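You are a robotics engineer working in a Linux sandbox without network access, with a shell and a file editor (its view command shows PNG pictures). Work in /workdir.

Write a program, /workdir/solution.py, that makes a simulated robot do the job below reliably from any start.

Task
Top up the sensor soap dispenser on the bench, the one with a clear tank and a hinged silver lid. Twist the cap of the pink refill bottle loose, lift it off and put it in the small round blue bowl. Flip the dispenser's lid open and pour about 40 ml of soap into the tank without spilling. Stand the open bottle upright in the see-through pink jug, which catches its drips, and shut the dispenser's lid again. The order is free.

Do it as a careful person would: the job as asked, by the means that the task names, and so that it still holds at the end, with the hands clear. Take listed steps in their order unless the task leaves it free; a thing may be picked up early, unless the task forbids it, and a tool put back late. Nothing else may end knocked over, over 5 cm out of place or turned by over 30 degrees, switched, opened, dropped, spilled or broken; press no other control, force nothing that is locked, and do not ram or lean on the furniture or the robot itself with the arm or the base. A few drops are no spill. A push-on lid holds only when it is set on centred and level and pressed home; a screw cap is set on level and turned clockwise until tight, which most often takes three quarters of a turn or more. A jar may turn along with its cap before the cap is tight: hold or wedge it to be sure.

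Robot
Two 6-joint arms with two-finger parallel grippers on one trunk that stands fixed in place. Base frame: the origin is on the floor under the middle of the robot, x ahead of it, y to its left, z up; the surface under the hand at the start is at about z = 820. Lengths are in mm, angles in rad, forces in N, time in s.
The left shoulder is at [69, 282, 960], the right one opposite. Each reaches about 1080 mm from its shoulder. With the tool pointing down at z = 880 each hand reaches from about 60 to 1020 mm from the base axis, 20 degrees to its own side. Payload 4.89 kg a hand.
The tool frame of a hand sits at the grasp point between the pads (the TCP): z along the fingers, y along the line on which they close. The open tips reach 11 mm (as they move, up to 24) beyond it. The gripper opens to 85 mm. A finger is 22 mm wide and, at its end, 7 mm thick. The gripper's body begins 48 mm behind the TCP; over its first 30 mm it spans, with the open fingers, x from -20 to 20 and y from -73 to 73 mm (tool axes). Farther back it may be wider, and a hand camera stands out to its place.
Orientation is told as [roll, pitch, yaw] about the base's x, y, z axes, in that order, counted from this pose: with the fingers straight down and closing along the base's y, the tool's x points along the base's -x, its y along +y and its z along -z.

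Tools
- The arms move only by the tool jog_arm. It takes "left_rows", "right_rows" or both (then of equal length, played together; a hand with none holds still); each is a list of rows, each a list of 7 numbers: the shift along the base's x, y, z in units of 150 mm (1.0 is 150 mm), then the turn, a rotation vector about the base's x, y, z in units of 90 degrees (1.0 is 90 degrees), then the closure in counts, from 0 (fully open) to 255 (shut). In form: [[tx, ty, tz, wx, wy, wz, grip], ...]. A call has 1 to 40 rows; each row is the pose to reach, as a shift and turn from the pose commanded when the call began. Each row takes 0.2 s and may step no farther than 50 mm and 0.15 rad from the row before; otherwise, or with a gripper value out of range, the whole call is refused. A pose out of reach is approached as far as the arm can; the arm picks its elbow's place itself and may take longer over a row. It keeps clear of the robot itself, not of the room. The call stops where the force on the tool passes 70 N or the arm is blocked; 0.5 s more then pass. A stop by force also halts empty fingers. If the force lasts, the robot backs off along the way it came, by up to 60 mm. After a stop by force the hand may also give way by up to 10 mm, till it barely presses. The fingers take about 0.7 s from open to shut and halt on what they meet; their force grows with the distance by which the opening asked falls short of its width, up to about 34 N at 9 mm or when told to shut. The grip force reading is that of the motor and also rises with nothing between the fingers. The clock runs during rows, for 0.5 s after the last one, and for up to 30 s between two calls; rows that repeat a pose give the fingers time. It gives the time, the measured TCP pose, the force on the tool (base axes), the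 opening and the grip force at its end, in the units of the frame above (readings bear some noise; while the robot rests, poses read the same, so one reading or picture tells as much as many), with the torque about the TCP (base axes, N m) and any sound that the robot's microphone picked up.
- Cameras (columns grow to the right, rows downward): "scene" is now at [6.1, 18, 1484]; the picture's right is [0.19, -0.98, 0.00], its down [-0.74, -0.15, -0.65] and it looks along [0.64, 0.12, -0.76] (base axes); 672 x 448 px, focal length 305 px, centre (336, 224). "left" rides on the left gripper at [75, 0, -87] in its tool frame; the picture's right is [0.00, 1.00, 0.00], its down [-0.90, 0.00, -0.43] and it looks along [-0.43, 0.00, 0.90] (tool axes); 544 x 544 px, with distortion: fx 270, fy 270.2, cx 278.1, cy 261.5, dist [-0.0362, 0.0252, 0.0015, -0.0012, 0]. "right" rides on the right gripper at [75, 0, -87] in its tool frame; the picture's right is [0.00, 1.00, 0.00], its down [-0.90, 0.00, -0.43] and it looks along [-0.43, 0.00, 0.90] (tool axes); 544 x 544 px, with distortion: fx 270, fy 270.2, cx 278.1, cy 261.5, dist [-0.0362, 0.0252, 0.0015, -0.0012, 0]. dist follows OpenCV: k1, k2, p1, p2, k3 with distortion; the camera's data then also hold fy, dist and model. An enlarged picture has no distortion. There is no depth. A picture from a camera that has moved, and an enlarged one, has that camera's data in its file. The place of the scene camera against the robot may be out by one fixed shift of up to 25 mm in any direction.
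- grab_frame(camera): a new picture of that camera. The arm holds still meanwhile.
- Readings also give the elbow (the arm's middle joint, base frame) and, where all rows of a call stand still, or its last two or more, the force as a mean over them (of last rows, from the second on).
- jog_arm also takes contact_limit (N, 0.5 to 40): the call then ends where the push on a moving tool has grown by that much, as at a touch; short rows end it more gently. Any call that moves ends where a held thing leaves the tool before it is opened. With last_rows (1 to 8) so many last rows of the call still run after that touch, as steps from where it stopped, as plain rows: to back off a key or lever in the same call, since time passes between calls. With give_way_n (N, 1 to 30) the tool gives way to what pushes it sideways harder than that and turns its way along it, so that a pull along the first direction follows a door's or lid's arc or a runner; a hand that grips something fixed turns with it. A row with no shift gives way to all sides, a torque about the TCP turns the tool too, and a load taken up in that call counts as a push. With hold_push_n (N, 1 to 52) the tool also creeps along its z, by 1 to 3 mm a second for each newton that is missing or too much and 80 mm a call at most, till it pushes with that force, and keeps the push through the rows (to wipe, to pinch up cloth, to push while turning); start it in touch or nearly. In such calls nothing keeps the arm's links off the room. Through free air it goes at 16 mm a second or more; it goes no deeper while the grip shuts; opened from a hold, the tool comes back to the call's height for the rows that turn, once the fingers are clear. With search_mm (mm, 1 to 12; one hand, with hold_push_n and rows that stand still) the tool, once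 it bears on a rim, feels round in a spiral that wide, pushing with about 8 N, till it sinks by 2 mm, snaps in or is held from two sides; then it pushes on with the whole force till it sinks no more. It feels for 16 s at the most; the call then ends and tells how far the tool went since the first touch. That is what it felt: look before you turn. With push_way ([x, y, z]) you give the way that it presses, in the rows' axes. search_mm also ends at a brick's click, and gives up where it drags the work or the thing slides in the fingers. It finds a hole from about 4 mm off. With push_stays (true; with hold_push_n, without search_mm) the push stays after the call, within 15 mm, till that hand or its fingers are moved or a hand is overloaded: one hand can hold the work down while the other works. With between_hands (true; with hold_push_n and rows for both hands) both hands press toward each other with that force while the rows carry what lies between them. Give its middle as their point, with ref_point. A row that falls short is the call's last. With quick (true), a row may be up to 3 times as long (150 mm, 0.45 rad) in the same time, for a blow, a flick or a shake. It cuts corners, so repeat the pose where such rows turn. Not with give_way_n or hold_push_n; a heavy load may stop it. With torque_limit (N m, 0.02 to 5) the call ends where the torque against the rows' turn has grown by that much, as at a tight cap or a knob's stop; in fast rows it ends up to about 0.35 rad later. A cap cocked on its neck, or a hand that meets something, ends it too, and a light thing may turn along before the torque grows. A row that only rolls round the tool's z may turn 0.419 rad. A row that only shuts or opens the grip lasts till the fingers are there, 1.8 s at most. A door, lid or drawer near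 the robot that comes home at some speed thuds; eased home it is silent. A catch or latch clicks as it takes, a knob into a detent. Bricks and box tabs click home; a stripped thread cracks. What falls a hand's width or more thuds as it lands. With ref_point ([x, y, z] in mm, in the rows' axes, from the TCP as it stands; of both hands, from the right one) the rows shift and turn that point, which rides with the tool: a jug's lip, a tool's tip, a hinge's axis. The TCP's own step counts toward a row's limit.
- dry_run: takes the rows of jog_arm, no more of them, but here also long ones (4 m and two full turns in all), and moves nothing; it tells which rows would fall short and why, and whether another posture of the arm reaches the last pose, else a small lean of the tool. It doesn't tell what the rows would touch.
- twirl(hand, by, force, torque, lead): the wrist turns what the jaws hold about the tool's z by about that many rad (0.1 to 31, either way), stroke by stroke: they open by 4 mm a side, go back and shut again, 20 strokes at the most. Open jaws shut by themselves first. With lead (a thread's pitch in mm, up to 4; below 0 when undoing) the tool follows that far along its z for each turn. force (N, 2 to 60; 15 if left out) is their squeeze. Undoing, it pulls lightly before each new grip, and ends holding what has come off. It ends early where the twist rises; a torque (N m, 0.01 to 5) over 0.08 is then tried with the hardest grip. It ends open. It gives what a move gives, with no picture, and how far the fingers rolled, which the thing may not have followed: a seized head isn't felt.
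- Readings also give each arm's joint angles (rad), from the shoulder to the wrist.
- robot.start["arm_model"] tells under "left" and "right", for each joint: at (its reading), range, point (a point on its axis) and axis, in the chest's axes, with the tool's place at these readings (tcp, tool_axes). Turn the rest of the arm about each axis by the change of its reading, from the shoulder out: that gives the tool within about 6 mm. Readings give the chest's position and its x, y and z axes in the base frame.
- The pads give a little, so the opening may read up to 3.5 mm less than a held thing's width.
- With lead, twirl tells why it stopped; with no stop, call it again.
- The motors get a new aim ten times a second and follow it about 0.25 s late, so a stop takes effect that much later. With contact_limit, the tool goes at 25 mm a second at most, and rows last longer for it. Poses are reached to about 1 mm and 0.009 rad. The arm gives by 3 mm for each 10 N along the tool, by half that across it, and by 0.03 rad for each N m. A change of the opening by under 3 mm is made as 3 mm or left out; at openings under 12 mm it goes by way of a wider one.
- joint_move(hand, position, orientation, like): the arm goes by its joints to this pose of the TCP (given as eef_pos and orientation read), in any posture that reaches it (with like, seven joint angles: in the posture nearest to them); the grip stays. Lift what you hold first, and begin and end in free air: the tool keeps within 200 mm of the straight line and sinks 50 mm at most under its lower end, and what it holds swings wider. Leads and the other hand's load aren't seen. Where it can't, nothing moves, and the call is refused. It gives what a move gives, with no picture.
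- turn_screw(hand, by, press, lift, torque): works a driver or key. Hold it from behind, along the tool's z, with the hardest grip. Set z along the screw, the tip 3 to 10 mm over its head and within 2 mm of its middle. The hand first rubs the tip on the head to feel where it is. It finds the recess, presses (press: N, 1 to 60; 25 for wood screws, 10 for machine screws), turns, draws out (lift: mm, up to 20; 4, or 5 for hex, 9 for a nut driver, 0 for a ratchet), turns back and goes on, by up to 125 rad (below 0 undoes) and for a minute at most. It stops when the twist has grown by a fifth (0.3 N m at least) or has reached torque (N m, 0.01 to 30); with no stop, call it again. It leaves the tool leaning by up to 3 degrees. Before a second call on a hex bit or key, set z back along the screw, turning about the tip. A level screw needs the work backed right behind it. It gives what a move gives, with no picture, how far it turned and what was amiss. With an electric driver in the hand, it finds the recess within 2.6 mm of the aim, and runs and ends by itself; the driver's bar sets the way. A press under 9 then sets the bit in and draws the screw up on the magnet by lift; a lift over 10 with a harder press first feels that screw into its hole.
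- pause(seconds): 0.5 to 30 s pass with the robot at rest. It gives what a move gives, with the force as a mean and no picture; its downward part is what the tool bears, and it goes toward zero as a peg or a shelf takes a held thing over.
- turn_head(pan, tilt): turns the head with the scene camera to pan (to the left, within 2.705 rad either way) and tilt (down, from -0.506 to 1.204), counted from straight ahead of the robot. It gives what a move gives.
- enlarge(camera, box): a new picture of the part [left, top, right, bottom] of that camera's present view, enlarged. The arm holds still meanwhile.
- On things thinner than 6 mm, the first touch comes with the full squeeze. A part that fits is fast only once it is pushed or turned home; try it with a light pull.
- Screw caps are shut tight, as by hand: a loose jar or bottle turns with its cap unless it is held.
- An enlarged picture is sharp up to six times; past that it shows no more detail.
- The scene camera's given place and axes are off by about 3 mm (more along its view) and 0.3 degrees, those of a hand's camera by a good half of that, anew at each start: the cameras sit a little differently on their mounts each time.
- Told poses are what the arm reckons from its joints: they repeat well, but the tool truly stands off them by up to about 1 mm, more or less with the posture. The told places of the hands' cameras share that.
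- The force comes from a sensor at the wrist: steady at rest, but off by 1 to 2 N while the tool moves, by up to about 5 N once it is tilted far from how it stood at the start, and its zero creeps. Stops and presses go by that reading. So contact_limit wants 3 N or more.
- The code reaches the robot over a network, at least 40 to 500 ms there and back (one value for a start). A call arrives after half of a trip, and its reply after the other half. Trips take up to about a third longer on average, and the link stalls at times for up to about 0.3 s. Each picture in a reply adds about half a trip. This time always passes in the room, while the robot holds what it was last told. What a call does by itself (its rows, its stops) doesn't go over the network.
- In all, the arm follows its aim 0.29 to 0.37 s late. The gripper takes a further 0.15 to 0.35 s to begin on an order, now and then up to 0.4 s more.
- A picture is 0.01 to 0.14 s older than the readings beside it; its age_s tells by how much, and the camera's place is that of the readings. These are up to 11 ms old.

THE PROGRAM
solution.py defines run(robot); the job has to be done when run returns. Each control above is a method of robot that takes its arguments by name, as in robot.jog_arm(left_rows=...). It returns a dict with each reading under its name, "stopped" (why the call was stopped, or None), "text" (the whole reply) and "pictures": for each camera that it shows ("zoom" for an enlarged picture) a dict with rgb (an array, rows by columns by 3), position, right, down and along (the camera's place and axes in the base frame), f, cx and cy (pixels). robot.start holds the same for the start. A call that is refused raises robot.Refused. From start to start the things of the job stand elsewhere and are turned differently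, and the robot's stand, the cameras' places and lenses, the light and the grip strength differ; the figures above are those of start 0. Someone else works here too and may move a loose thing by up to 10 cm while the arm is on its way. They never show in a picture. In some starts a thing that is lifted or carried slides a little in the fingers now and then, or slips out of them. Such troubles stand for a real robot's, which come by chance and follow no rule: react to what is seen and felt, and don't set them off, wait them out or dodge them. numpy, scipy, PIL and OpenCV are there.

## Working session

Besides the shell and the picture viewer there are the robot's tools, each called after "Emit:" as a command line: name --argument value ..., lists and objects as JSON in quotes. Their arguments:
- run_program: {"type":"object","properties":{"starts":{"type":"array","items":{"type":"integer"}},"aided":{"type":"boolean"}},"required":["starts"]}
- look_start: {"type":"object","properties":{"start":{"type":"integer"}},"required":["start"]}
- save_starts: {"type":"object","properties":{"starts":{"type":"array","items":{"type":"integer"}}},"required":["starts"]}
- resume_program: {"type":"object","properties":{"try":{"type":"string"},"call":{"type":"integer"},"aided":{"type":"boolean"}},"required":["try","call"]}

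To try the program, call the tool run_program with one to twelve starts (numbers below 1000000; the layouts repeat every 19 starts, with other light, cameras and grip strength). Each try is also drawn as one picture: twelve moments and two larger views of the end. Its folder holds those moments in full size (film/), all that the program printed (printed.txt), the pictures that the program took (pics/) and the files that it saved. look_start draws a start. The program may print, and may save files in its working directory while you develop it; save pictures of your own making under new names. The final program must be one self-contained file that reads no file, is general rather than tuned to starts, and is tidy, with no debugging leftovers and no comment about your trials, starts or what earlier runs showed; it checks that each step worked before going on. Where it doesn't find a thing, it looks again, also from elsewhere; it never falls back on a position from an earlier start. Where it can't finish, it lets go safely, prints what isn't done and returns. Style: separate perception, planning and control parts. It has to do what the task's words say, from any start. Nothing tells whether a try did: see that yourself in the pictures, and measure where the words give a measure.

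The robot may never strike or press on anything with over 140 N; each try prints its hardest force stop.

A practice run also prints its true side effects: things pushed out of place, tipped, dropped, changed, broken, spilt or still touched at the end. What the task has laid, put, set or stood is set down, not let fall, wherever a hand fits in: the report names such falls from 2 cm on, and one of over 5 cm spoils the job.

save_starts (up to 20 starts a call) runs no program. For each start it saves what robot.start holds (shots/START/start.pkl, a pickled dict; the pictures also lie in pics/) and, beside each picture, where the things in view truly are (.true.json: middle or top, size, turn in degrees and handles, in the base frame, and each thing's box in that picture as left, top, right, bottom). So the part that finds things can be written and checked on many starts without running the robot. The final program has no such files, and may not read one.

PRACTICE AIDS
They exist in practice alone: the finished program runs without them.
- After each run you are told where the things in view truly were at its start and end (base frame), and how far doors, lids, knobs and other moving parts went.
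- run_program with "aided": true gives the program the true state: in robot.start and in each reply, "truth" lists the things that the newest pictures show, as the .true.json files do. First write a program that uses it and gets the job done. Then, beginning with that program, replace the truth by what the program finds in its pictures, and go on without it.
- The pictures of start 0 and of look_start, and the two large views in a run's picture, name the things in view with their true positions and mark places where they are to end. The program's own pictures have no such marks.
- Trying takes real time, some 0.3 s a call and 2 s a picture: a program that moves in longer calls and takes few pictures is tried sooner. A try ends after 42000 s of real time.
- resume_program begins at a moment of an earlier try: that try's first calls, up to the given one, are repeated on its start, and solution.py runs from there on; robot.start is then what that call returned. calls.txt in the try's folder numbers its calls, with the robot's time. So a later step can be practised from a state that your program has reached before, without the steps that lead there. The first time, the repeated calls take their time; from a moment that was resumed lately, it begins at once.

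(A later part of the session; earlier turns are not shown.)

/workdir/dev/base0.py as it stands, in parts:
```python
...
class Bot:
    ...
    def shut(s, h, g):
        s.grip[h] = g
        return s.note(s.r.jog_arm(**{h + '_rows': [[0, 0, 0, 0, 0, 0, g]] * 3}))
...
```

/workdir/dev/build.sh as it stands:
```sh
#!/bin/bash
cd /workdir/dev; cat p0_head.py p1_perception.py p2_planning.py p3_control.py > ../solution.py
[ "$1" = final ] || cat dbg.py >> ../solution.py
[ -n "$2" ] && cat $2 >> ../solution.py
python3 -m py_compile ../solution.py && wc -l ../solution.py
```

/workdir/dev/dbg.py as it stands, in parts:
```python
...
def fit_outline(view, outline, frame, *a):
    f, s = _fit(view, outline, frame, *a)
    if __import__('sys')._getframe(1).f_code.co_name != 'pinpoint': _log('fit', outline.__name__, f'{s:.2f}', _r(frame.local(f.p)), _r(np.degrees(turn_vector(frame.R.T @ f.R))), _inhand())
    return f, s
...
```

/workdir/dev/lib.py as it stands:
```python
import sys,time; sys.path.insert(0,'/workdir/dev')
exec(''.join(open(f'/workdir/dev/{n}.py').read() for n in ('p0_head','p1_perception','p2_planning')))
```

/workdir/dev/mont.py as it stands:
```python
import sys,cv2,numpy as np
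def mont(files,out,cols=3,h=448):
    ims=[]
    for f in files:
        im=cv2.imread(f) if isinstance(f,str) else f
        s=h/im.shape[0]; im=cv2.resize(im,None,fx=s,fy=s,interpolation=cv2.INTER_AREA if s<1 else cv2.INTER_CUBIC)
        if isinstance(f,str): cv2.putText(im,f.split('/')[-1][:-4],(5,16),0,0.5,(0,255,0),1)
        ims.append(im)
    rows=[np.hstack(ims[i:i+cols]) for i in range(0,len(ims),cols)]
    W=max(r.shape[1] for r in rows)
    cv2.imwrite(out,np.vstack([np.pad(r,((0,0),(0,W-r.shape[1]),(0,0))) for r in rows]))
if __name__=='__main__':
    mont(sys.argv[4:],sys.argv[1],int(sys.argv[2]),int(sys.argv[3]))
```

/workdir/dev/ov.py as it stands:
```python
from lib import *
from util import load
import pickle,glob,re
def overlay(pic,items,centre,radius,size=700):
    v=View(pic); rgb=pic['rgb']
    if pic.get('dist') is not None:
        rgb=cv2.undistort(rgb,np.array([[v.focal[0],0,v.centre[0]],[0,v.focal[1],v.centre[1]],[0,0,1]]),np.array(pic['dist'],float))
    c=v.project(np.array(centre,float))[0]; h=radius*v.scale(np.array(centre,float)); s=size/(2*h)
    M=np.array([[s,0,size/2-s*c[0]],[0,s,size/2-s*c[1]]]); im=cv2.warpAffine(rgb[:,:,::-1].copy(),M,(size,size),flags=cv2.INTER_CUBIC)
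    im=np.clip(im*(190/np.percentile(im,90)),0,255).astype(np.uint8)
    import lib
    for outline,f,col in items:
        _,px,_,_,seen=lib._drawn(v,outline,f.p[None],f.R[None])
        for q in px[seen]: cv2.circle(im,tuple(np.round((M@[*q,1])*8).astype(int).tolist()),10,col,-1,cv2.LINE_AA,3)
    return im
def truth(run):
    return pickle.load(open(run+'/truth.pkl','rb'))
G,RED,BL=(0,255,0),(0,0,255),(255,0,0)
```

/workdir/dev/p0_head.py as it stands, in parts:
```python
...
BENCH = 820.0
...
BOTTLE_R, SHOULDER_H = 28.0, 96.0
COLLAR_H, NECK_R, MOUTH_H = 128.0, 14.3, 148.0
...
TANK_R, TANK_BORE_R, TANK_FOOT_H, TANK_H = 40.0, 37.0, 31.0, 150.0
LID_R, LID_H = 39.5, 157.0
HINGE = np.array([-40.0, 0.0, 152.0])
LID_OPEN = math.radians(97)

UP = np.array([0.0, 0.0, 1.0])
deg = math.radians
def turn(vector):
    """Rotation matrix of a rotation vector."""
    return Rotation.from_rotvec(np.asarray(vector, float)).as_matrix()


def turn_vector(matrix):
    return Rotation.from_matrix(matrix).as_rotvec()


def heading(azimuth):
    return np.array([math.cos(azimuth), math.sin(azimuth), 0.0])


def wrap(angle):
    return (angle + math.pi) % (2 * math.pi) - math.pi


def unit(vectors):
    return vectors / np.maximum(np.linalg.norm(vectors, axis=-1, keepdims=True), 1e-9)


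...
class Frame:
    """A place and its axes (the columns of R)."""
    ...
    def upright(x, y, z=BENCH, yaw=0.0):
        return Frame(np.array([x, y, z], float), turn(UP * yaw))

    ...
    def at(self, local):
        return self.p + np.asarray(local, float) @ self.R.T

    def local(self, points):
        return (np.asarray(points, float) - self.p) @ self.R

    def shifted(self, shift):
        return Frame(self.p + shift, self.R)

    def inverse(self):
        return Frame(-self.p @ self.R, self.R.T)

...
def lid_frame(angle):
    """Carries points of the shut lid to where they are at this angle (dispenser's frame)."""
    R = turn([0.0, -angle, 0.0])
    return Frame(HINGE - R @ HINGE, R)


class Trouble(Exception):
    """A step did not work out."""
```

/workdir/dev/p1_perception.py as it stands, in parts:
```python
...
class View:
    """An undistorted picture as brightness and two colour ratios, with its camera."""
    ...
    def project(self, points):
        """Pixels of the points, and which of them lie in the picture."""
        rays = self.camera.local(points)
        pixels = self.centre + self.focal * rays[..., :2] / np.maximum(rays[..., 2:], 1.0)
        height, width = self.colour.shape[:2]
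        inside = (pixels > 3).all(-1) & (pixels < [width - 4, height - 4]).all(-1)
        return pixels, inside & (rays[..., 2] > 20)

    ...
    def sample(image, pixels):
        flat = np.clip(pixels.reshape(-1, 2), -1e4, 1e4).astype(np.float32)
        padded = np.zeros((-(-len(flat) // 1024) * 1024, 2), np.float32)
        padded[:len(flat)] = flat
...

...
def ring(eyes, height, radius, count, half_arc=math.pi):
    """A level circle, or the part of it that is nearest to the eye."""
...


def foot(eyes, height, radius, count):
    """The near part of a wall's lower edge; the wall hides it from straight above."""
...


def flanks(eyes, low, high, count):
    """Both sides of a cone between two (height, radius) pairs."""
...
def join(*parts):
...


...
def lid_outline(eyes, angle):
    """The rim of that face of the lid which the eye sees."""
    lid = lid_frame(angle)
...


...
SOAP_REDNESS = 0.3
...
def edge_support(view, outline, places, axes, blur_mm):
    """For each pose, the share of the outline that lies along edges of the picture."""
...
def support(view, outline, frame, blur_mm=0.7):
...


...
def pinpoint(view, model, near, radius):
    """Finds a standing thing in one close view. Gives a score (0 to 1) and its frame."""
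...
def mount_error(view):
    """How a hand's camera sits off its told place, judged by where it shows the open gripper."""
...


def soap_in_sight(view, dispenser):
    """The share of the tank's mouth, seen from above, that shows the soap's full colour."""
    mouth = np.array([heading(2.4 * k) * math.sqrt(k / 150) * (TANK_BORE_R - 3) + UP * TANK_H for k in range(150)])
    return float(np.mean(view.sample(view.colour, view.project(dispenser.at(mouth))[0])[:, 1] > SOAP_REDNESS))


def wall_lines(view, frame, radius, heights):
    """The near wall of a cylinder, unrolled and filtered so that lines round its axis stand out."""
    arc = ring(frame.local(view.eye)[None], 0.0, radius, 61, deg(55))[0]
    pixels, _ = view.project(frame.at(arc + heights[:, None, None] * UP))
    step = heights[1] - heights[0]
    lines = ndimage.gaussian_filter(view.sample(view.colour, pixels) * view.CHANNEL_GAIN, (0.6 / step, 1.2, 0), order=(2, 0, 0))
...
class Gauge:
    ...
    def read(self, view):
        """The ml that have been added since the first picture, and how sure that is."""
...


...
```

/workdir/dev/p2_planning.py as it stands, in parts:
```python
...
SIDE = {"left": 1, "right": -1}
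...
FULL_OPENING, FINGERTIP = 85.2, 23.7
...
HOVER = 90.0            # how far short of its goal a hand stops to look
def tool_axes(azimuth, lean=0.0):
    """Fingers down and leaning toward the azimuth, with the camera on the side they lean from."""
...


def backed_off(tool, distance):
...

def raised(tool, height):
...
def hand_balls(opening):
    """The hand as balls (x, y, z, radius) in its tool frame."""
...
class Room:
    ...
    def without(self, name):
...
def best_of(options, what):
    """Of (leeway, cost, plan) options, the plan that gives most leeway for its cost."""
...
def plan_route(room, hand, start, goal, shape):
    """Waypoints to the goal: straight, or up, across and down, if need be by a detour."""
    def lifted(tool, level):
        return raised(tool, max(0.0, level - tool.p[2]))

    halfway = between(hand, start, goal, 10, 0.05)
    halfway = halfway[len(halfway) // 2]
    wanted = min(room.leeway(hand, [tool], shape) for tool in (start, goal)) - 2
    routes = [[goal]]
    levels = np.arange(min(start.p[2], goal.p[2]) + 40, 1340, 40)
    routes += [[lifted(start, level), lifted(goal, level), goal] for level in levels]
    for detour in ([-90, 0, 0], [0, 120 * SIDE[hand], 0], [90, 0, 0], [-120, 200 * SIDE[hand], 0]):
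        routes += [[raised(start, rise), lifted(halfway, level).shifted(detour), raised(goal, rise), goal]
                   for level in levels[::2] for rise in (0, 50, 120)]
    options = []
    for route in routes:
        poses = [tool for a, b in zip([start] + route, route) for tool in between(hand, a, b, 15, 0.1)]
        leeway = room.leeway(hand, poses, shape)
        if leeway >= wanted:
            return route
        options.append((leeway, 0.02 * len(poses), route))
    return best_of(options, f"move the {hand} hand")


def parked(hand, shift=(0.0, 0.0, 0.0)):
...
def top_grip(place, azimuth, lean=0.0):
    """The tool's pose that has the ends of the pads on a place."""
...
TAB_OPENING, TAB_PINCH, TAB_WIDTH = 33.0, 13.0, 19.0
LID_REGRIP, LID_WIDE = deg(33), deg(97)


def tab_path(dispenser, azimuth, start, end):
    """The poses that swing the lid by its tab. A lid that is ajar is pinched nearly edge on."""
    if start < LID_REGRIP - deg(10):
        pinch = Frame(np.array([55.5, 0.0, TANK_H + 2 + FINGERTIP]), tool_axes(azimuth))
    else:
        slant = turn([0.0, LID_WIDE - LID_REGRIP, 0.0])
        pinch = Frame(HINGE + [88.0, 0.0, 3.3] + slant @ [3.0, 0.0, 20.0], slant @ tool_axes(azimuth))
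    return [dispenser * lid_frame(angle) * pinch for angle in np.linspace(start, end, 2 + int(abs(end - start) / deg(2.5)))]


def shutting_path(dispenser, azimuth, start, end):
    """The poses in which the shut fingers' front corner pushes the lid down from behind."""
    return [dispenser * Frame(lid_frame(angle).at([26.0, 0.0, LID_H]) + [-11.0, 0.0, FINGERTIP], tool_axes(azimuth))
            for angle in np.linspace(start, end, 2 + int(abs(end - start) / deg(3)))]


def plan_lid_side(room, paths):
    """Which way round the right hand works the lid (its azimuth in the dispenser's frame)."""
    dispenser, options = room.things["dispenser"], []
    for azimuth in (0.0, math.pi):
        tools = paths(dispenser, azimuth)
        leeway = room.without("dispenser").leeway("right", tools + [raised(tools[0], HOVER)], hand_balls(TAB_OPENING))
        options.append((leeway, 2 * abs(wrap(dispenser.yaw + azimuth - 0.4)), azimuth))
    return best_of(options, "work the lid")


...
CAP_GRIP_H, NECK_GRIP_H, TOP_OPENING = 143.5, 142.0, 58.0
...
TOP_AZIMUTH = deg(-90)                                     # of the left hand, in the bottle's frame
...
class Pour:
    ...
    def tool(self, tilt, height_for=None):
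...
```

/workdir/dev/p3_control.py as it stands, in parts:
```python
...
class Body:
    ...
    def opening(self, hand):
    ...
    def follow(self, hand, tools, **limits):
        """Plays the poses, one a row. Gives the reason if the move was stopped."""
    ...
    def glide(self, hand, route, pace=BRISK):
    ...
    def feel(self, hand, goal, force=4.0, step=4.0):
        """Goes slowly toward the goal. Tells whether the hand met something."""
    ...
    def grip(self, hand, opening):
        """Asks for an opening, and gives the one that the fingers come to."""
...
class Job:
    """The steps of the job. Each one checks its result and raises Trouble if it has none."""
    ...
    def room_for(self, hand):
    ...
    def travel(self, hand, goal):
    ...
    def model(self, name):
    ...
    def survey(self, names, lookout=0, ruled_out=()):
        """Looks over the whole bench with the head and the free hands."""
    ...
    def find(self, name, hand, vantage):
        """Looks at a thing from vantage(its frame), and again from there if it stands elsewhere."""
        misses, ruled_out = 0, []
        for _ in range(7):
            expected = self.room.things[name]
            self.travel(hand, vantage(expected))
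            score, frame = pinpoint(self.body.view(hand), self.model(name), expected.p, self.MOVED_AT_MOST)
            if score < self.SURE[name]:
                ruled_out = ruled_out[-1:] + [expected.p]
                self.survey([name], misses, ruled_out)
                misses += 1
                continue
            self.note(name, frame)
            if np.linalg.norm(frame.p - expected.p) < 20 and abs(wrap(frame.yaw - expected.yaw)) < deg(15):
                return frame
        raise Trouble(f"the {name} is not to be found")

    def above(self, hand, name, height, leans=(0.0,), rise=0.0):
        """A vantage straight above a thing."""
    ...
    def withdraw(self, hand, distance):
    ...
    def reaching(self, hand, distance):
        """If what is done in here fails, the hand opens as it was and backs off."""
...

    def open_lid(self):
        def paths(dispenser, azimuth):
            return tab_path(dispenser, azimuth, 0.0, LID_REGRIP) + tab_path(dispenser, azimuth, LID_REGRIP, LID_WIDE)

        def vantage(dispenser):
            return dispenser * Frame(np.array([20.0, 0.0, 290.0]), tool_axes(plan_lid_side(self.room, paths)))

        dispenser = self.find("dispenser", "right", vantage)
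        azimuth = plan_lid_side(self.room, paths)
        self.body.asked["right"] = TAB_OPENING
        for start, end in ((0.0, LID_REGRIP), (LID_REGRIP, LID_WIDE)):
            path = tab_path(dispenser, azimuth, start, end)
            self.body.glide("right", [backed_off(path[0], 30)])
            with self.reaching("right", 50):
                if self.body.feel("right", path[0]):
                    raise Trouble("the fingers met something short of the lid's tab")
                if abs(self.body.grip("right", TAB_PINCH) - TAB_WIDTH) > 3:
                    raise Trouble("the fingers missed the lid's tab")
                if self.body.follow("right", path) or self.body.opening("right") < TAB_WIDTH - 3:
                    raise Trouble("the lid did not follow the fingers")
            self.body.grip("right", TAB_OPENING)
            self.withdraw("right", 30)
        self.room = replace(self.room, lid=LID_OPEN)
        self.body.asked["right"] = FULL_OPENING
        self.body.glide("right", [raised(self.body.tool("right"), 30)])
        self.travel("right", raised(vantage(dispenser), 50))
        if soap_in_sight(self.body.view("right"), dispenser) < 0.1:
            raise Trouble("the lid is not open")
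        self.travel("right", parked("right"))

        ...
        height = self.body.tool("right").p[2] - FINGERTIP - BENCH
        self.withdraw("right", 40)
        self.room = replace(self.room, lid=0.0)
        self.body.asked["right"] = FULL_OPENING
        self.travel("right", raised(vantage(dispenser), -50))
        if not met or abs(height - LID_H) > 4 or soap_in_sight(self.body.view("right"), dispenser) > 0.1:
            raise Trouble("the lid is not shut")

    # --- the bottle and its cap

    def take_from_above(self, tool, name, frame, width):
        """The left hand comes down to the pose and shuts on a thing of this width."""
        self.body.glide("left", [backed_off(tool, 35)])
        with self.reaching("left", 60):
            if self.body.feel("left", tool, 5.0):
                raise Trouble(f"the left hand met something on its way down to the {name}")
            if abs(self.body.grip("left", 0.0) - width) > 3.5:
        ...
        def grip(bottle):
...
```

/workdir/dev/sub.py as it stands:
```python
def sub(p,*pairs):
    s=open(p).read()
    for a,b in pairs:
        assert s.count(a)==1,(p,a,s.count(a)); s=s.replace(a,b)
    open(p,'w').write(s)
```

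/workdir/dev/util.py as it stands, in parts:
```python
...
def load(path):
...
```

```bash
cd /workdir/dev && python3 - <<'E'
from sub import sub
sub('p2_planning.py',
('''def tab_path(dispenser, azimuth, start, end):
    """The poses that swing the lid by its tab. A lid that is ajar is pinched nearly edge on."""
    if start < LID_REGRIP - deg(10):
        pinch = Frame(np.array([55.5, 0.0, TANK_H + 2 + FINGERTIP]), tool_axes(azimuth))
    else:
        slant = turn([0.0, LID_WIDE - LID_REGRIP, 0.0])
        pinch = Frame(HINGE + [88.0, 0.0, 3.3] + slant @ [3.0, 0.0, 20.0], slant @ tool_axes(azimuth))
    return [dispenser * lid_frame(angle) * pinch for angle in np.linspace(start, end, 2 + int(abs(end - start) / deg(2.5)))]
''','''def tab_paths(dispenser, start, azimuth, slant):
    """The swings that open the lid by its tab from an angle on, each as a list of poses. A shut
    lid is pinched from above, one that is ajar at a slant or edge on."""
    tip = turn([0.0, slant, 0.0])
    swings = [(Frame(HINGE + [88.0, 0.0, 3.3] + tip @ [3.0, 0.0, 20.0], tip @ tool_axes(azimuth)), start, LID_OPEN)]
    if start < LID_REGRIP - deg(10):
        from_above = Frame(np.array([55.5, 0.0, TANK_H + 2 + FINGERTIP]), tool_axes(azimuth))
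        swings = [(from_above, start, LID_REGRIP), (swings[0][0], LID_REGRIP, LID_OPEN)]
    return [[dispenser * lid_frame(angle) * pinch for angle in np.linspace(low, high, 2 + int((high - low) / deg(2.5)))]
            for pinch, low, high in swings]
'''),
('''LID_REGRIP, LID_WIDE = deg(33), deg(97)
''','''LID_REGRIP, TAB_APPROACH = deg(33), 25.0
'''),
('''def shutting_path(dispenser, azimuth, start, end):''','''def shutting_path(dispenser, azimuth):'''),
('''            for angle in np.linspace(start, end, 2 + int(abs(end - start) / deg(3)))]
''','''            for angle in np.radians(np.arange(118, 9, -3))]
'''),
('''def plan_lid_side(room, paths):
    """Which way round the right hand works the lid (its azimuth in the dispenser's frame)."""
    dispenser, options = room.things["dispenser"], []
    for azimuth in (0.0, math.pi):
        tools = paths(dispenser, azimuth)
        leeway = room.without("dispenser").leeway("right", tools + [raised(tools[0], HOVER)], hand_balls(TAB_OPENING))
        options.append((leeway, 2 * abs(wrap(dispenser.yaw + azimuth - 0.4)), azimuth))
    return best_of(options, "work the lid")
''','''def lid_vantage(room, height):
    """The right hand's pose for a look down on the dispenser, square to its spout."""
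    dispenser = room.things["dispenser"]
    tools = [dispenser * Frame(np.array([10.0, 0.0, height]), tool_axes(azimuth)) for azimuth in (0.0, math.pi)]
    return best_of([(room.leeway("right", [tool], hand_balls(FULL_OPENING)), 2 * off_line(tool), tool) for tool in tools],
                   "look at the lid")


def off_line(tool):
    """How far the right hand is turned out of line with its arm."""
    return abs(wrap(math.atan2(tool.R[1, 1], tool.R[0, 1]) - deg(90) - 0.4))


def plan_opening(room):
    """The right hand's swings that open the lid."""
    options = []
    for azimuth, slant in itertools.product((0.0, math.pi), (deg(64), deg(88))):
        paths = tab_paths(room.things["dispenser"], room.lid, azimuth, slant)
        tools = [tool for path in paths for tool in path + [backed_off(path[k], TAB_APPROACH) for k in (0, -1)]]
        leeway = room.without("dispenser").leeway("right", tools, hand_balls(TAB_OPENING))
        options.append((leeway, 2 * off_line(tools[0]) + 10 * slant, paths))
    return best_of(options, "open the lid")


def plan_shutting(room):
    """The right hand's path that pushes the lid nearly shut."""
    options = []
    for azimuth in (0.0, math.pi):
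        path = shutting_path(room.things["dispenser"], azimuth)
        leeway = room.without("dispenser").leeway("right", path + [raised(path[0], 70)], hand_balls(0.0))
        options.append((leeway, 2 * off_line(path[0]), path))
    return best_of(options, "shut the lid")
'''),
('''    for detour in ([-90, 0, 0], [0, 120 * SIDE[hand], 0], [90, 0, 0], [-120, 200 * SIDE[hand], 0]):
        routes += [[raised(start, rise), lifted(halfway, level).shifted(detour), raised(goal, rise), goal]
                   for level in levels[::2] for rise in (0, 50, 120)]
''','''    for detour in ([-90, 0, 0], [0, 120 * SIDE[hand], 0], [90, 0, 0], [-120, 200 * SIDE[hand], 0]):
        for level in levels[::2]:
            routes += [[raised(start, rise), lifted(halfway, level).shifted(detour), raised(goal, rise), goal]
                       for rise in (0, 50, 120)]
            routes.append([start.shifted(detour), lifted(start, level).shifted(detour), lifted(goal, level), goal])
            routes.append([lifted(start, level), lifted(goal, level).shifted(detour), goal.shifted(detour), goal])
'''))
sub('p1_perception.py',
('''def soap_in_sight(view, dispenser):
    """The share of the tank's mouth, seen from above, that shows the soap's full colour."""
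    mouth = np.array([heading(2.4 * k) * math.sqrt(k / 150) * (TANK_BORE_R - 3) + UP * TANK_H for k in range(150)])
    return float(np.mean(view.sample(view.colour, view.project(dispenser.at(mouth))[0])[:, 1] > SOAP_REDNESS))
''','''def soap_in_sight(view, dispenser):
    """The share of the tank's mouth, seen from above, that shows the soap's full colour."""
    mouth = np.array([heading(2.4 * k) * math.sqrt(k / 150) * (TANK_BORE_R - 3) + UP * TANK_H for k in range(150)])
    return float(np.mean(view.sample(view.colour, view.project(dispenser.at(mouth))[0])[:, 1] > SOAP_REDNESS))


def lid_angle(view, dispenser):
    """How far the lid stands open, as seen from above."""
    angles = np.radians(np.arange(24 if soap_in_sight(view, dispenser) > 0.1 else 0, 101, 2.0))
    return max(angles, key=lambda angle: support(view, lambda eyes: lid_outline(eyes, angle), dispenser, 1.0))
'''))
s=open('p3_control.py').read()
a=s.index("    def open_lid(self):"); b=s.index("    # --- the bottle and its cap")
s=s[:a]+'''    def look_at_lid(self):
        height = 340.0 if self.room.lid > 0 else 300.0
        self.body.asked["right"] = FULL_OPENING
        dispenser, view = self.find("dispenser", "right", lambda _: lid_vantage(self.room_for("right"), height))
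        self.room = replace(self.room, lid=lid_angle(view, dispenser))

    def swing_lid(self, path):
        self.body.asked["right"] = TAB_OPENING
        self.body.glide("right", [backed_off(path[0], TAB_APPROACH)])
        with self.reaching("right", TAB_APPROACH):
            if self.body.feel("right", path[0]):
                raise Trouble("the fingers met something short of the lid's tab")
            if abs(self.body.grip("right", TAB_PINCH) - TAB_WIDTH) > 3:
                raise Trouble("the fingers missed the lid's tab")
            self.room = replace(self.room, lid=LID_OPEN)
            if self.body.follow("right", path) or self.body.opening("right") < TAB_WIDTH - 3:
                raise Trouble("the lid did not follow the fingers")
        self.body.grip("right", TAB_OPENING)
        self.withdraw("right", TAB_APPROACH)

    def open_lid(self):
        self.look_at_lid()
        if self.room.lid < LID_WIDE_ENOUGH:
            for path in plan_opening(self.room_for("right")):
                self.swing_lid(path)
            self.look_at_lid()
        if self.room.lid < LID_WIDE_ENOUGH:
            raise Trouble("the lid is not open")
        self.travel("right", parked("right"))

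    def shut_lid(self):
        self.look_at_lid()
        path = plan_shutting(self.room_for("right"))
        self.body.asked["right"] = 0.0
        self.body.glide("right", [raised(path[0], 70), path[0]])
        self.body.follow("right", path)
        met = self.body.feel("right", raised(path[-1], -22), 8.0, 0.8)
        height = self.body.tool("right").p[2] - FINGERTIP - BENCH
        self.withdraw("right", 40)
        self.room = replace(self.room, lid=0.0)
        self.look_at_lid()
        if not met or abs(height - LID_H) > 4 or self.room.lid > deg(5):
            raise Trouble("the lid is not shut")

'''+s[b:]
open('p3_control.py','w').write(s)
sub('p3_control.py',
('''            score, frame = pinpoint(self.body.view(hand), self.model(name), expected.p, self.MOVED_AT_MOST)
''','''            view = self.body.view(hand)
            score, frame = pinpoint(view, self.model(name), expected.p, self.MOVED_AT_MOST)
'''),
('''deg(15):
                return frame
''','''deg(15):
                return frame, view
'''))
sub('p0_head.py',("LID_OPEN = math.radians(97)","LID_OPEN, LID_WIDE_ENOUGH = math.radians(97), math.radians(85)"))
E
cat > x1.py <<'E'
def run(robot):
    job = Job(robot); job.survey(["dispenser", "bottle", "bowl", "jug"])
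    job.look_at_lid(); D = job.room.things['dispenser']; az = 0.0 if abs(wrap(D.yaw - 0.4)) < math.pi / 2 else math.pi
    for a, b in ((0, 10), (10, 20), (20, 33), (33, 48), (48, 65), (65, 80), (80, 97)):
        D = job.room.things['dispenser']
        path = tab_paths(D, deg(a), az, deg(88))[0]; end = 33 if a < 23 else 97
        path = path[:1 + round((len(path) - 1) * (b - a) / (end - a))]
        job.swing_lid(path)
        try: job.look_at_lid()
        except Trouble as e: print(e)
        print(b, round(math.degrees(job.room.lid)), _T['lid'].get('now'))
E
./build.sh dev x1.py
```

```text
1445 ../solution.py
```

Emit:
run_program --starts '[9,14]' --aided true

```text
start 9: the program crashed; ended at 50 s after 29 calls; force stops 0; side effects: none; picture: runs/019_start9/film.png
truly, at the start (base frame, mm): soap refill bottle middle [573.0, 26.0, 894.0], turned 114.0 degrees; soap bowl middle [473.0, 197.0, 840.0], turned 110.0 degrees; sensor soap dispenser lid middle [603.0, -132.0, 975.0], turned to -0.0 degrees (shut 0.0, open 100.0); sensor soap dispenser middle [573.0, -138.0, 895.0], turned -79.0 degrees; pink mug top [583.0, 381.0, 824.0], turned -26.0 degrees; sensor soap dispenser switch middle [526.0, -147.0, 973.0], turned to -0.0 degrees (shut 0.0, open 24.0); soap refill bottle cap middle [573.0, 26.0, 961.0], turned 114.0 degrees; tumbler middle [770.0, -230.0, 868.0], turned -90.0 degrees; bath thermometer button middle [731.0, -330.0, 834.0], slid to -0.0 (shut 0.0, open 2.0)
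truly, at the end (base frame, mm): soap refill bottle middle [573.0, 26.0, 894.0], turned 114.0 degrees; soap bowl middle [473.0, 197.0, 840.0], turned 110.0 degrees; sensor soap dispenser lid middle [606.0, -131.0, 987.0], turned to 17.2 degrees (shut 0.0, open 100.0); sensor soap dispenser middle [573.0, -139.0, 895.0], turned -78.0 degrees; pink mug top [583.0, 381.0, 824.0], turned -26.0 degrees; sensor soap dispenser switch middle [527.0, -149.0, 973.0], turned to -0.0 degrees (shut 0.0, open 24.0); soap refill bottle cap middle [573.0, 26.0, 961.0], turned 114.0 degrees; measuring jug middle [784.0, -99.0, 883.0], turned -150.0 degrees; tumbler middle [770.0, -230.0, 868.0], turned -90.0 degrees; bath thermometer button middle [731.0, -330.0, 834.0], slid to -0.0 (shut 0.0, open 2.0); electric toothbrush middle [820.0, 50.0, 931.0], turned -90.0 degrees; bath thermometer middle [801.0, -330.0, 826.0], turned 0.0 degrees; tumbler middle [880.0, -260.0, 868.0], turned -90.0 degrees; battery tester test button middle [745.0, 136.0, 839.0], slid to -0.0 (shut 0.0, open 2.0); battery tester middle [745.0, 193.0, 829.0], turned -90.0 degrees; make-up drawer middle [713.0, -150.0, 656.0], slid to 0.0 (shut 0.0, open 495.0)
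truly, parts that move: sensor soap dispenser lid turns from 0 (shut) to 100 (open) degrees: -0 at the start, -0 to 19.8 on the way, 17.2 at the end; sensor soap dispenser switch turns from 0 (shut) to 24 (open) degrees: -0 at the start, -0 to -0 on the way, -0 at the end; bath thermometer button slides from 0 (shut) to 2 (open) mm: -0 at the start, -0 to -0 on the way, -0 at the end; battery tester test button slides from 0 (shut) to 2 (open) mm: -0 at the start, -0 to -0 on the way, -0 at the end; electric toothbrush button slides from 0 (shut) to 2 (open) mm: -0 at the start, -0 to -0 on the way, -0 at the end; make-up drawer slides from 0 (shut) to 495 (open) mm: 0 at the start, 0 to 0 on the way, 0 at the end
10 0 10.1
20 2 19.8
Traceback (most recent call last):
  File "solution.py", line 1442, in run
    job.swing_lid(path)
    ~~~~~~~~~~~~~^^^^^^
  File "solution.py", line 1083, in swing_lid
    raise Trouble("the fingers missed the lid's tab")
<run_path>.Trouble: the fingers missed the lid's tab

start 14: the program crashed; ended at 205 s after 115 calls; force stops 0; side effects: none; picture: runs/019_start14/film.png
truly, at the start (base frame, mm): soap refill bottle middle [538.0, 67.0, 894.0], turned 174.0 degrees; soap bowl middle [370.0, 48.0, 840.0], turned -5.0 degrees; sensor soap dispenser lid middle [446.0, -120.0, 975.0], turned to -0.0 degrees (shut 0.0, open 100.0); sensor soap dispenser middle [467.0, -143.0, 895.0], turned 43.0 degrees; pink mug top [439.0, 314.0, 824.0], turned -6.0 degrees; soap refill bottle cap middle [538.0, 67.0, 961.0], turned 174.0 degrees; sensor soap dispenser switch middle [500.0, -178.0, 973.0], turned to -0.0 degrees (shut 0.0, open 24.0); water mug middle [457.0, 312.0, 877.0], turned -6.0 degrees
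truly, at the end (base frame, mm): soap refill bottle middle [538.0, 67.0, 894.0], turned 174.0 degrees; soap bowl middle [370.0, 48.0, 840.0], turned -5.0 degrees; sensor soap dispenser lid middle [419.0, -93.0, 1014.0], turned to 80.9 degrees (shut 0.0, open 100.0); sensor soap dispenser middle [466.0, -144.0, 895.0], turned 42.0 degrees; pink mug top [439.0, 314.0, 824.0], turned -6.0 degrees; soap refill bottle cap middle [538.0, 67.0, 961.0], turned 174.0 degrees; sensor soap dispenser switch middle [498.0, -179.0, 973.0], turned to -0.0 degrees (shut 0.0, open 24.0); water mug middle [457.0, 312.0, 877.0], turned -6.0 degrees; battery tester test button middle [645.0, 136.0, 839.0], slid to -0.0 (shut 0.0, open 2.0); battery tester middle [645.0, 193.0, 829.0], turned -90.0 degrees; electric toothbrush middle [720.0, 50.0, 931.0], turned -90.0 degrees; measuring jug middle [684.0, -99.0, 883.0], turned -150.0 degrees
truly, parts that move: sensor soap dispenser lid turns from 0 (shut) to 100 (open) degrees: -0 at the start, -0 to 81.9 on the way, 80.9 at the end; sensor soap dispenser switch turns from 0 (shut) to 24 (open) degrees: -0 at the start, -0 to -0 on the way, -0 at the end; electric toothbrush button slides from 0 (shut) to 2 (open) mm: -0 at the start, -0 to -0 on the way, -0 at the end; bath thermometer button slides from 0 (shut) to 2 (open) mm: -0 at the start, -0 to -0 on the way, -0 at the end; battery tester test button slides from 0 (shut) to 2 (open) mm: -0 at the start, -0 to -0 on the way, -0 at the end; make-up drawer slides from 0 (shut) to 495 (open) mm: 0 at the start, 0 to 0 on the way, 0 at the end; battery tester minus spring slides from 0 (shut) to 3 (open) mm: -0 at the start, -0 to -0 on the way, -0 at the end
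10 8 9.0
20 16 18.4
33 0 31.8
48 36 45.7
65 48 63.4
the dispenser is not to be found
80 97 80.9
Traceback (most recent call last):
  File "solution.py", line 1442, in run
    job.swing_lid(path)
    ~~~~~~~~~~~~~^^^^^^
  File "solution.py", line 1083, in swing_lid
    raise Trouble("the fingers missed the lid's tab")
<run_path>.Trouble: the fingers missed the lid's tab
```

```bash
cd /workdir/dev && grep -E "pinpoint|grip right 13" ../runs/019_start14/log.txt | cut -c1-110 | head -24; python3 - <<'E'
from ov import *
from mont import mont
ims=[]
for run in ('../runs/019_start14','../runs/019_start9'):
    T=truth(run); ks=sorted(T); fs=[f for f in sorted(glob.glob(run+'/pics/*.png')) if '/000' not in f]
    last=None
    for f,k in zip(fs,ks):
        t={x['name']:x for x in T[k][0]}
        if 'right' not in f or 'sensor soap dispenser lid' not in t or T[k][1]['right'][0][2]>1200: continue
        L=t['sensor soap dispenser lid']; piv=np.array(L['pivot'][:2]); u=unit(np.array(t['sensor soap dispenser']['centre'][:2])-piv); D=Frame.upright(*(piv+40*u),BENCH,math.atan2(u[1],u[0]))
        if last==round(L['now']): continue
        last=round(L['now'])
        ims.append(overlay(load(f),[(lambda e:lid_outline(e,deg(L['now'])),D,G),(spout_outline,D,RED)],D.at([20,0,150]),110,330))
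mont(ims,'../v/a.png',4,330)
E
```

```text
[8 t11] pinpoint dispenser score 0.78 [443.6, -119.7] err [-1.6, -0.4] yaw -0.1
[11 t18] grip right 13 -> 20.0 F [0.7, -0.1, 0.4]
[16 t25] pinpoint open dispenser score 0.52 [442.8, -120.7] err [-2.5, -0.6] yaw 0.5
[19 t31] grip right 13 -> 20.0 F [1.2, 0.3, 0.1]
[24 t38] pinpoint open dispenser score 0.45 [441.7, -120.7] err [-3.3, -0.3] yaw 0.3
[27 t44] grip right 13 -> 20.0 F [0.7, -0.3, 0.4]
[32 t52] pinpoint open dispenser score 0.47 [440.2, -122.7] err [-4.5, -2.1] yaw 2.4
[35 t61] grip right 13 -> 20.0 F [1.7, -0.1, -2.0]
[40 t69] pinpoint open dispenser score 0.51 [439.1, -120.0] err [-5.2, 0.2] yaw 1.6
[43 t76] grip right 13 -> 20.0 F [1.8, 0.3, -1.6]
[48 t83] pinpoint open dispenser score 0.42 [436.2, -114.7] err [-7.7, 5.0] yaw 0.4
[51 t90] grip right 13 -> 20.0 F [0.5, -0.5, -0.8]
[56 t97] pinpoint open dispenser score 0.20 [417.5, -99.8] err [-26.4, 19.8] yaw 2.5
[64 t109] pinpoint open dispenser score 0.25 [367.7, 47.1] err [-76.2, 166.7] yaw 47.3
[72 t124] pinpoint open dispenser score 0.24 [648.4, -219.0] err [204.5, -99.4] yaw 54.8
[80 t137] pinpoint open dispenser score 0.27 [392.6, -81.6] err [-51.3, 38.0] yaw 171.4
[88 t150] pinpoint open dispenser score 0.34 [365.0, 48.7] err [-78.9, 168.3] yaw 48.3
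[96 t167] pinpoint open dispenser score 0.23 [672.1, -256.7] err [228.2, -137.1] yaw 132.2
[104 t184] pinpoint open dispenser score 0.17 [418.8, -101.8] err [-25.1, 17.8] yaw 2.7
[113 t202] grip right 13 -> 12.8 F [0.4, -0.6, -0.6]
```

View /workdir/v/a.png

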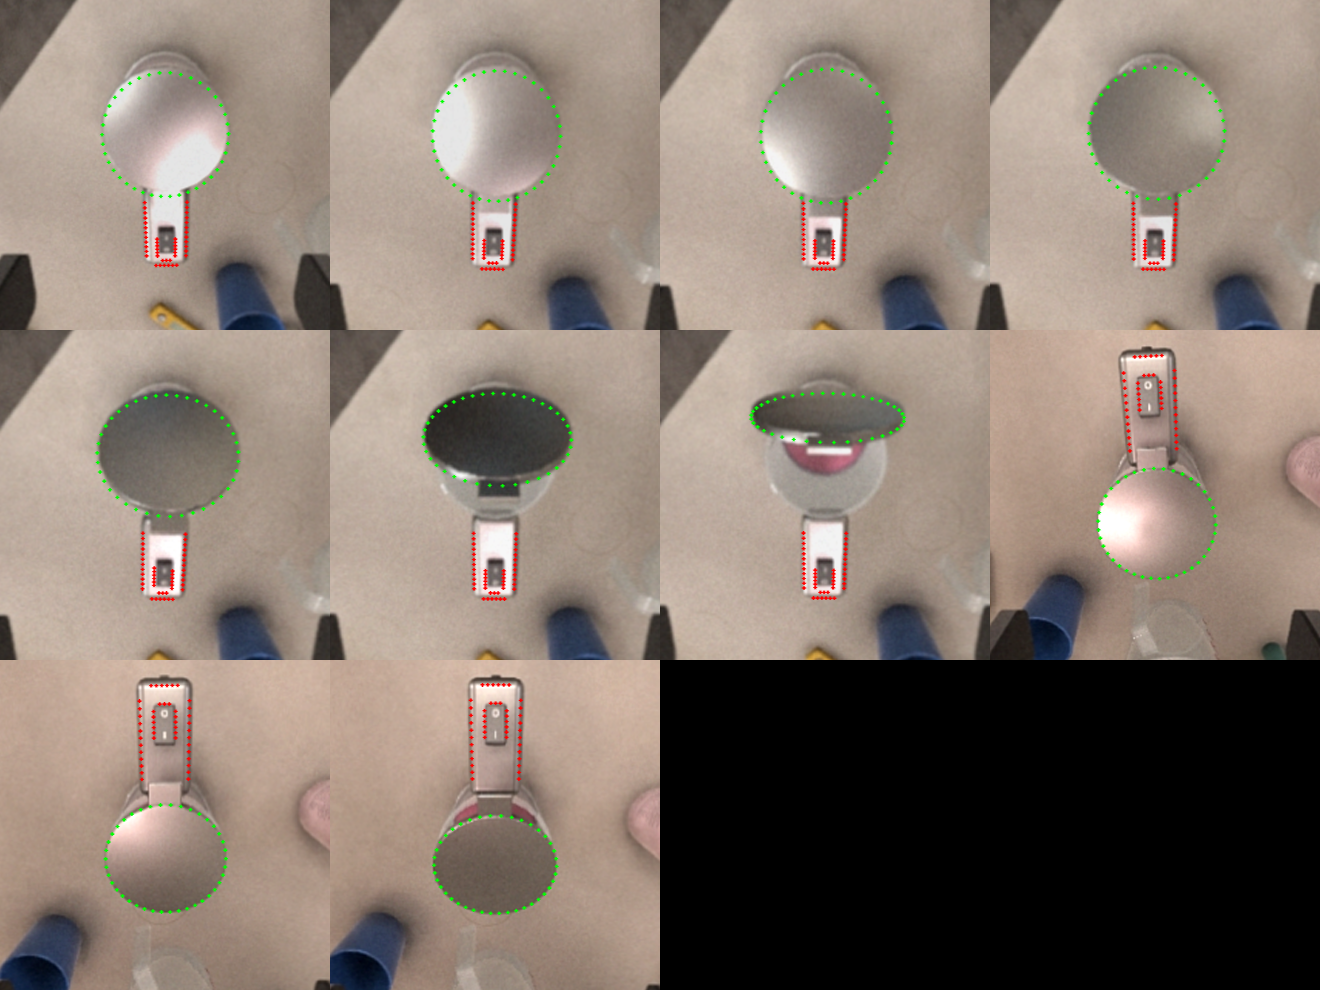

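```bash
cd /workdir/dev && python3 - <<'E'
from ov import *
from mont import mont
ims=[]
for run in ('../runs/017_start12','../runs/017_start13'):
    T=truth(run); ks=sorted(T); fs=[f for f in sorted(glob.glob(run+'/pics/*.png')) if '/000' not in f]
    sel=[(f,k) for f,k in zip(fs,ks) if 'left' in f and (T[k][1]['left'][2]<30 or (55<T[k][1]['left'][2]<60 and T[k][1]['right'][2]<57))]
    for f,k in sel[:1]+sel[-4:]:
        im=cv2.imread(f); ims.append(np.clip(im*(190/np.percentile(im,90)),0,255).astype(np.uint8)[60:460,80:480])
mont(ims,'../v/a.png',5,300)
E
```

```text
(no output)
```

View /workdir/v/a.png

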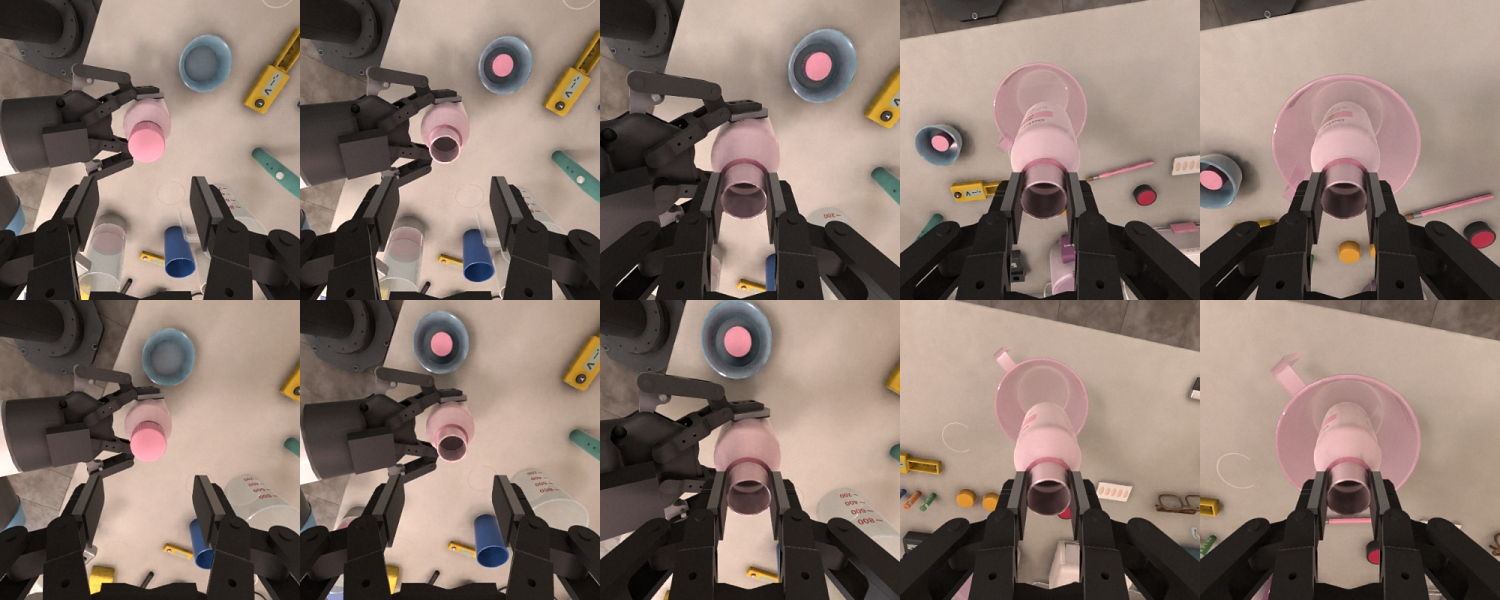

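```bash
cd /workdir/dev && cat > t_dangle.py <<'E'
from ov import *
from mont import mont
def dangling_outline(eyes):
    return join(ring(eyes, MOUTH_H, NECK_R - 1.0, 16), ring(eyes, COLLAR_H - 3, 16.5, 8, deg(70)), flanks(eyes, (104, 27), (124, 16), 3),
                flanks(eyes, (4, BOTTLE_R), (SHOULDER_H, BOTTLE_R), 6), foot(eyes, 0.5, BOTTLE_R - 1, 18))
def hang(view,bottle,outline):
    drops, angles = (a.ravel() for a in np.meshgrid(np.arange(-4.5, 14, 1.5), np.radians(np.arange(-12, 12.1, 0.5))))
    axes = bottle.R @ Rotation.from_rotvec(np.outer(angles, [1.0, 0.0, 0.0])).as_matrix()
    places = bottle.at(UP * 138) - axes[:, :, 2] * (138 + drops[:, None])
    best = edge_support(view, outline, places, axes, 1.0).argmax()
    return fit_outline(view, outline, Frame(places[best], axes[best]), (1, 1, 2, 0.03, 0.01, 0), 2.0)
ims=[]
for run in sys.argv[1:]:
    T=truth(run); ks=sorted(T); fs=[f for f in sorted(glob.glob(run+'/pics/*.png')) if '/000' not in f]
    me=None
    for f,k in zip(fs,ks):
        if 'left' not in f: continue
        if me is None: me=mount_error(View(load(f)))
        if not(T[k][1]['left'][2]<30 and T[k][1]['right'][2]>80): continue
        tool=Frame(*T[k][1]['left'][:2]); B=tool*top_grip(UP*NECK_GRIP_H,TOP_AZIMUTH).inverse(); p=load(f); v=View(p,me)
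        g,s=hang(v,B,dangling_outline); rel=B.inverse()*g; t={x['name']:x for x in T[k][0]}.get('soap refill bottle')
        print(run[-11:],f[-12:-4],f'{s:.2f}',rel.at(UP*74).round(1),np.degrees(turn_vector(rel.R)).round(1),'true',t and B.local(t['centre']).round(1),t and t['tilt'])
        ims.append(overlay(p,[(dangling_outline,g,G)],B.at(UP*90),65,330))
mont(ims[:8],'../v/a.png',4,330)
E
python3 t_dangle.py ../runs/017_start1[1-4] ../runs/016_start[278]
```

```text
017_start11 198_left 0.64 [-0.4  1.3 69.8] [ 1.2 -0.2 -0. ] true [ 0.7  1.  72.5] 0
017_start11 200_left 0.66 [-0.4  1.1 69.7] [ 1.3 -0.2 -0. ] true [ 0.6  1.1 73.1] 0
017_start12 194_left 0.65 [ 0.2 -0.3 72.9] [0.3 0.  0. ] true [ 0.5  0.5 72.8] 0
017_start12 196_left 0.71 [ 0.  -0.2 72.8] [ 0.3 -0.  -0. ] true [ 0.3  0.5 73. ] 0
017_start13 200_left 0.63 [-0.3 -0.9 74. ] [-0.3  0.  -0. ] true [-1.6 -1.  71.9] 1
017_start13 203_left 0.67 [-0.1 -1.1 74. ] [-0.2  0.1 -0. ] true [-1.3 -1.1 71.5] 1
017_start14 195_left 0.67 [ 0.1  0.6 72.8] [0.6 0.1 0. ] true [-0.1  1.4 74.8] 0
017_start14 197_left 0.69 [ 0.   0.5 73.3] [0.6 0.1 0. ] true [-0.   0.9 74.5] 0
/016_start2 195_left 0.65 [-0.2 -0.1 69.5] [ 0. -0.  0.] true [ 0.2  2.7 72.2] 0
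/016_start7 200_left 0.62 [-0.4 -0.3 65.4] [ 0.4 -0.1  0. ] true [ 0.1 -0.9 64.6] 0
/016_start8 199_left 0.65 [ 0.1  0.3 72.5] [ 0.  0. -0.] true [-0.6  0.5 73.1] 1
```

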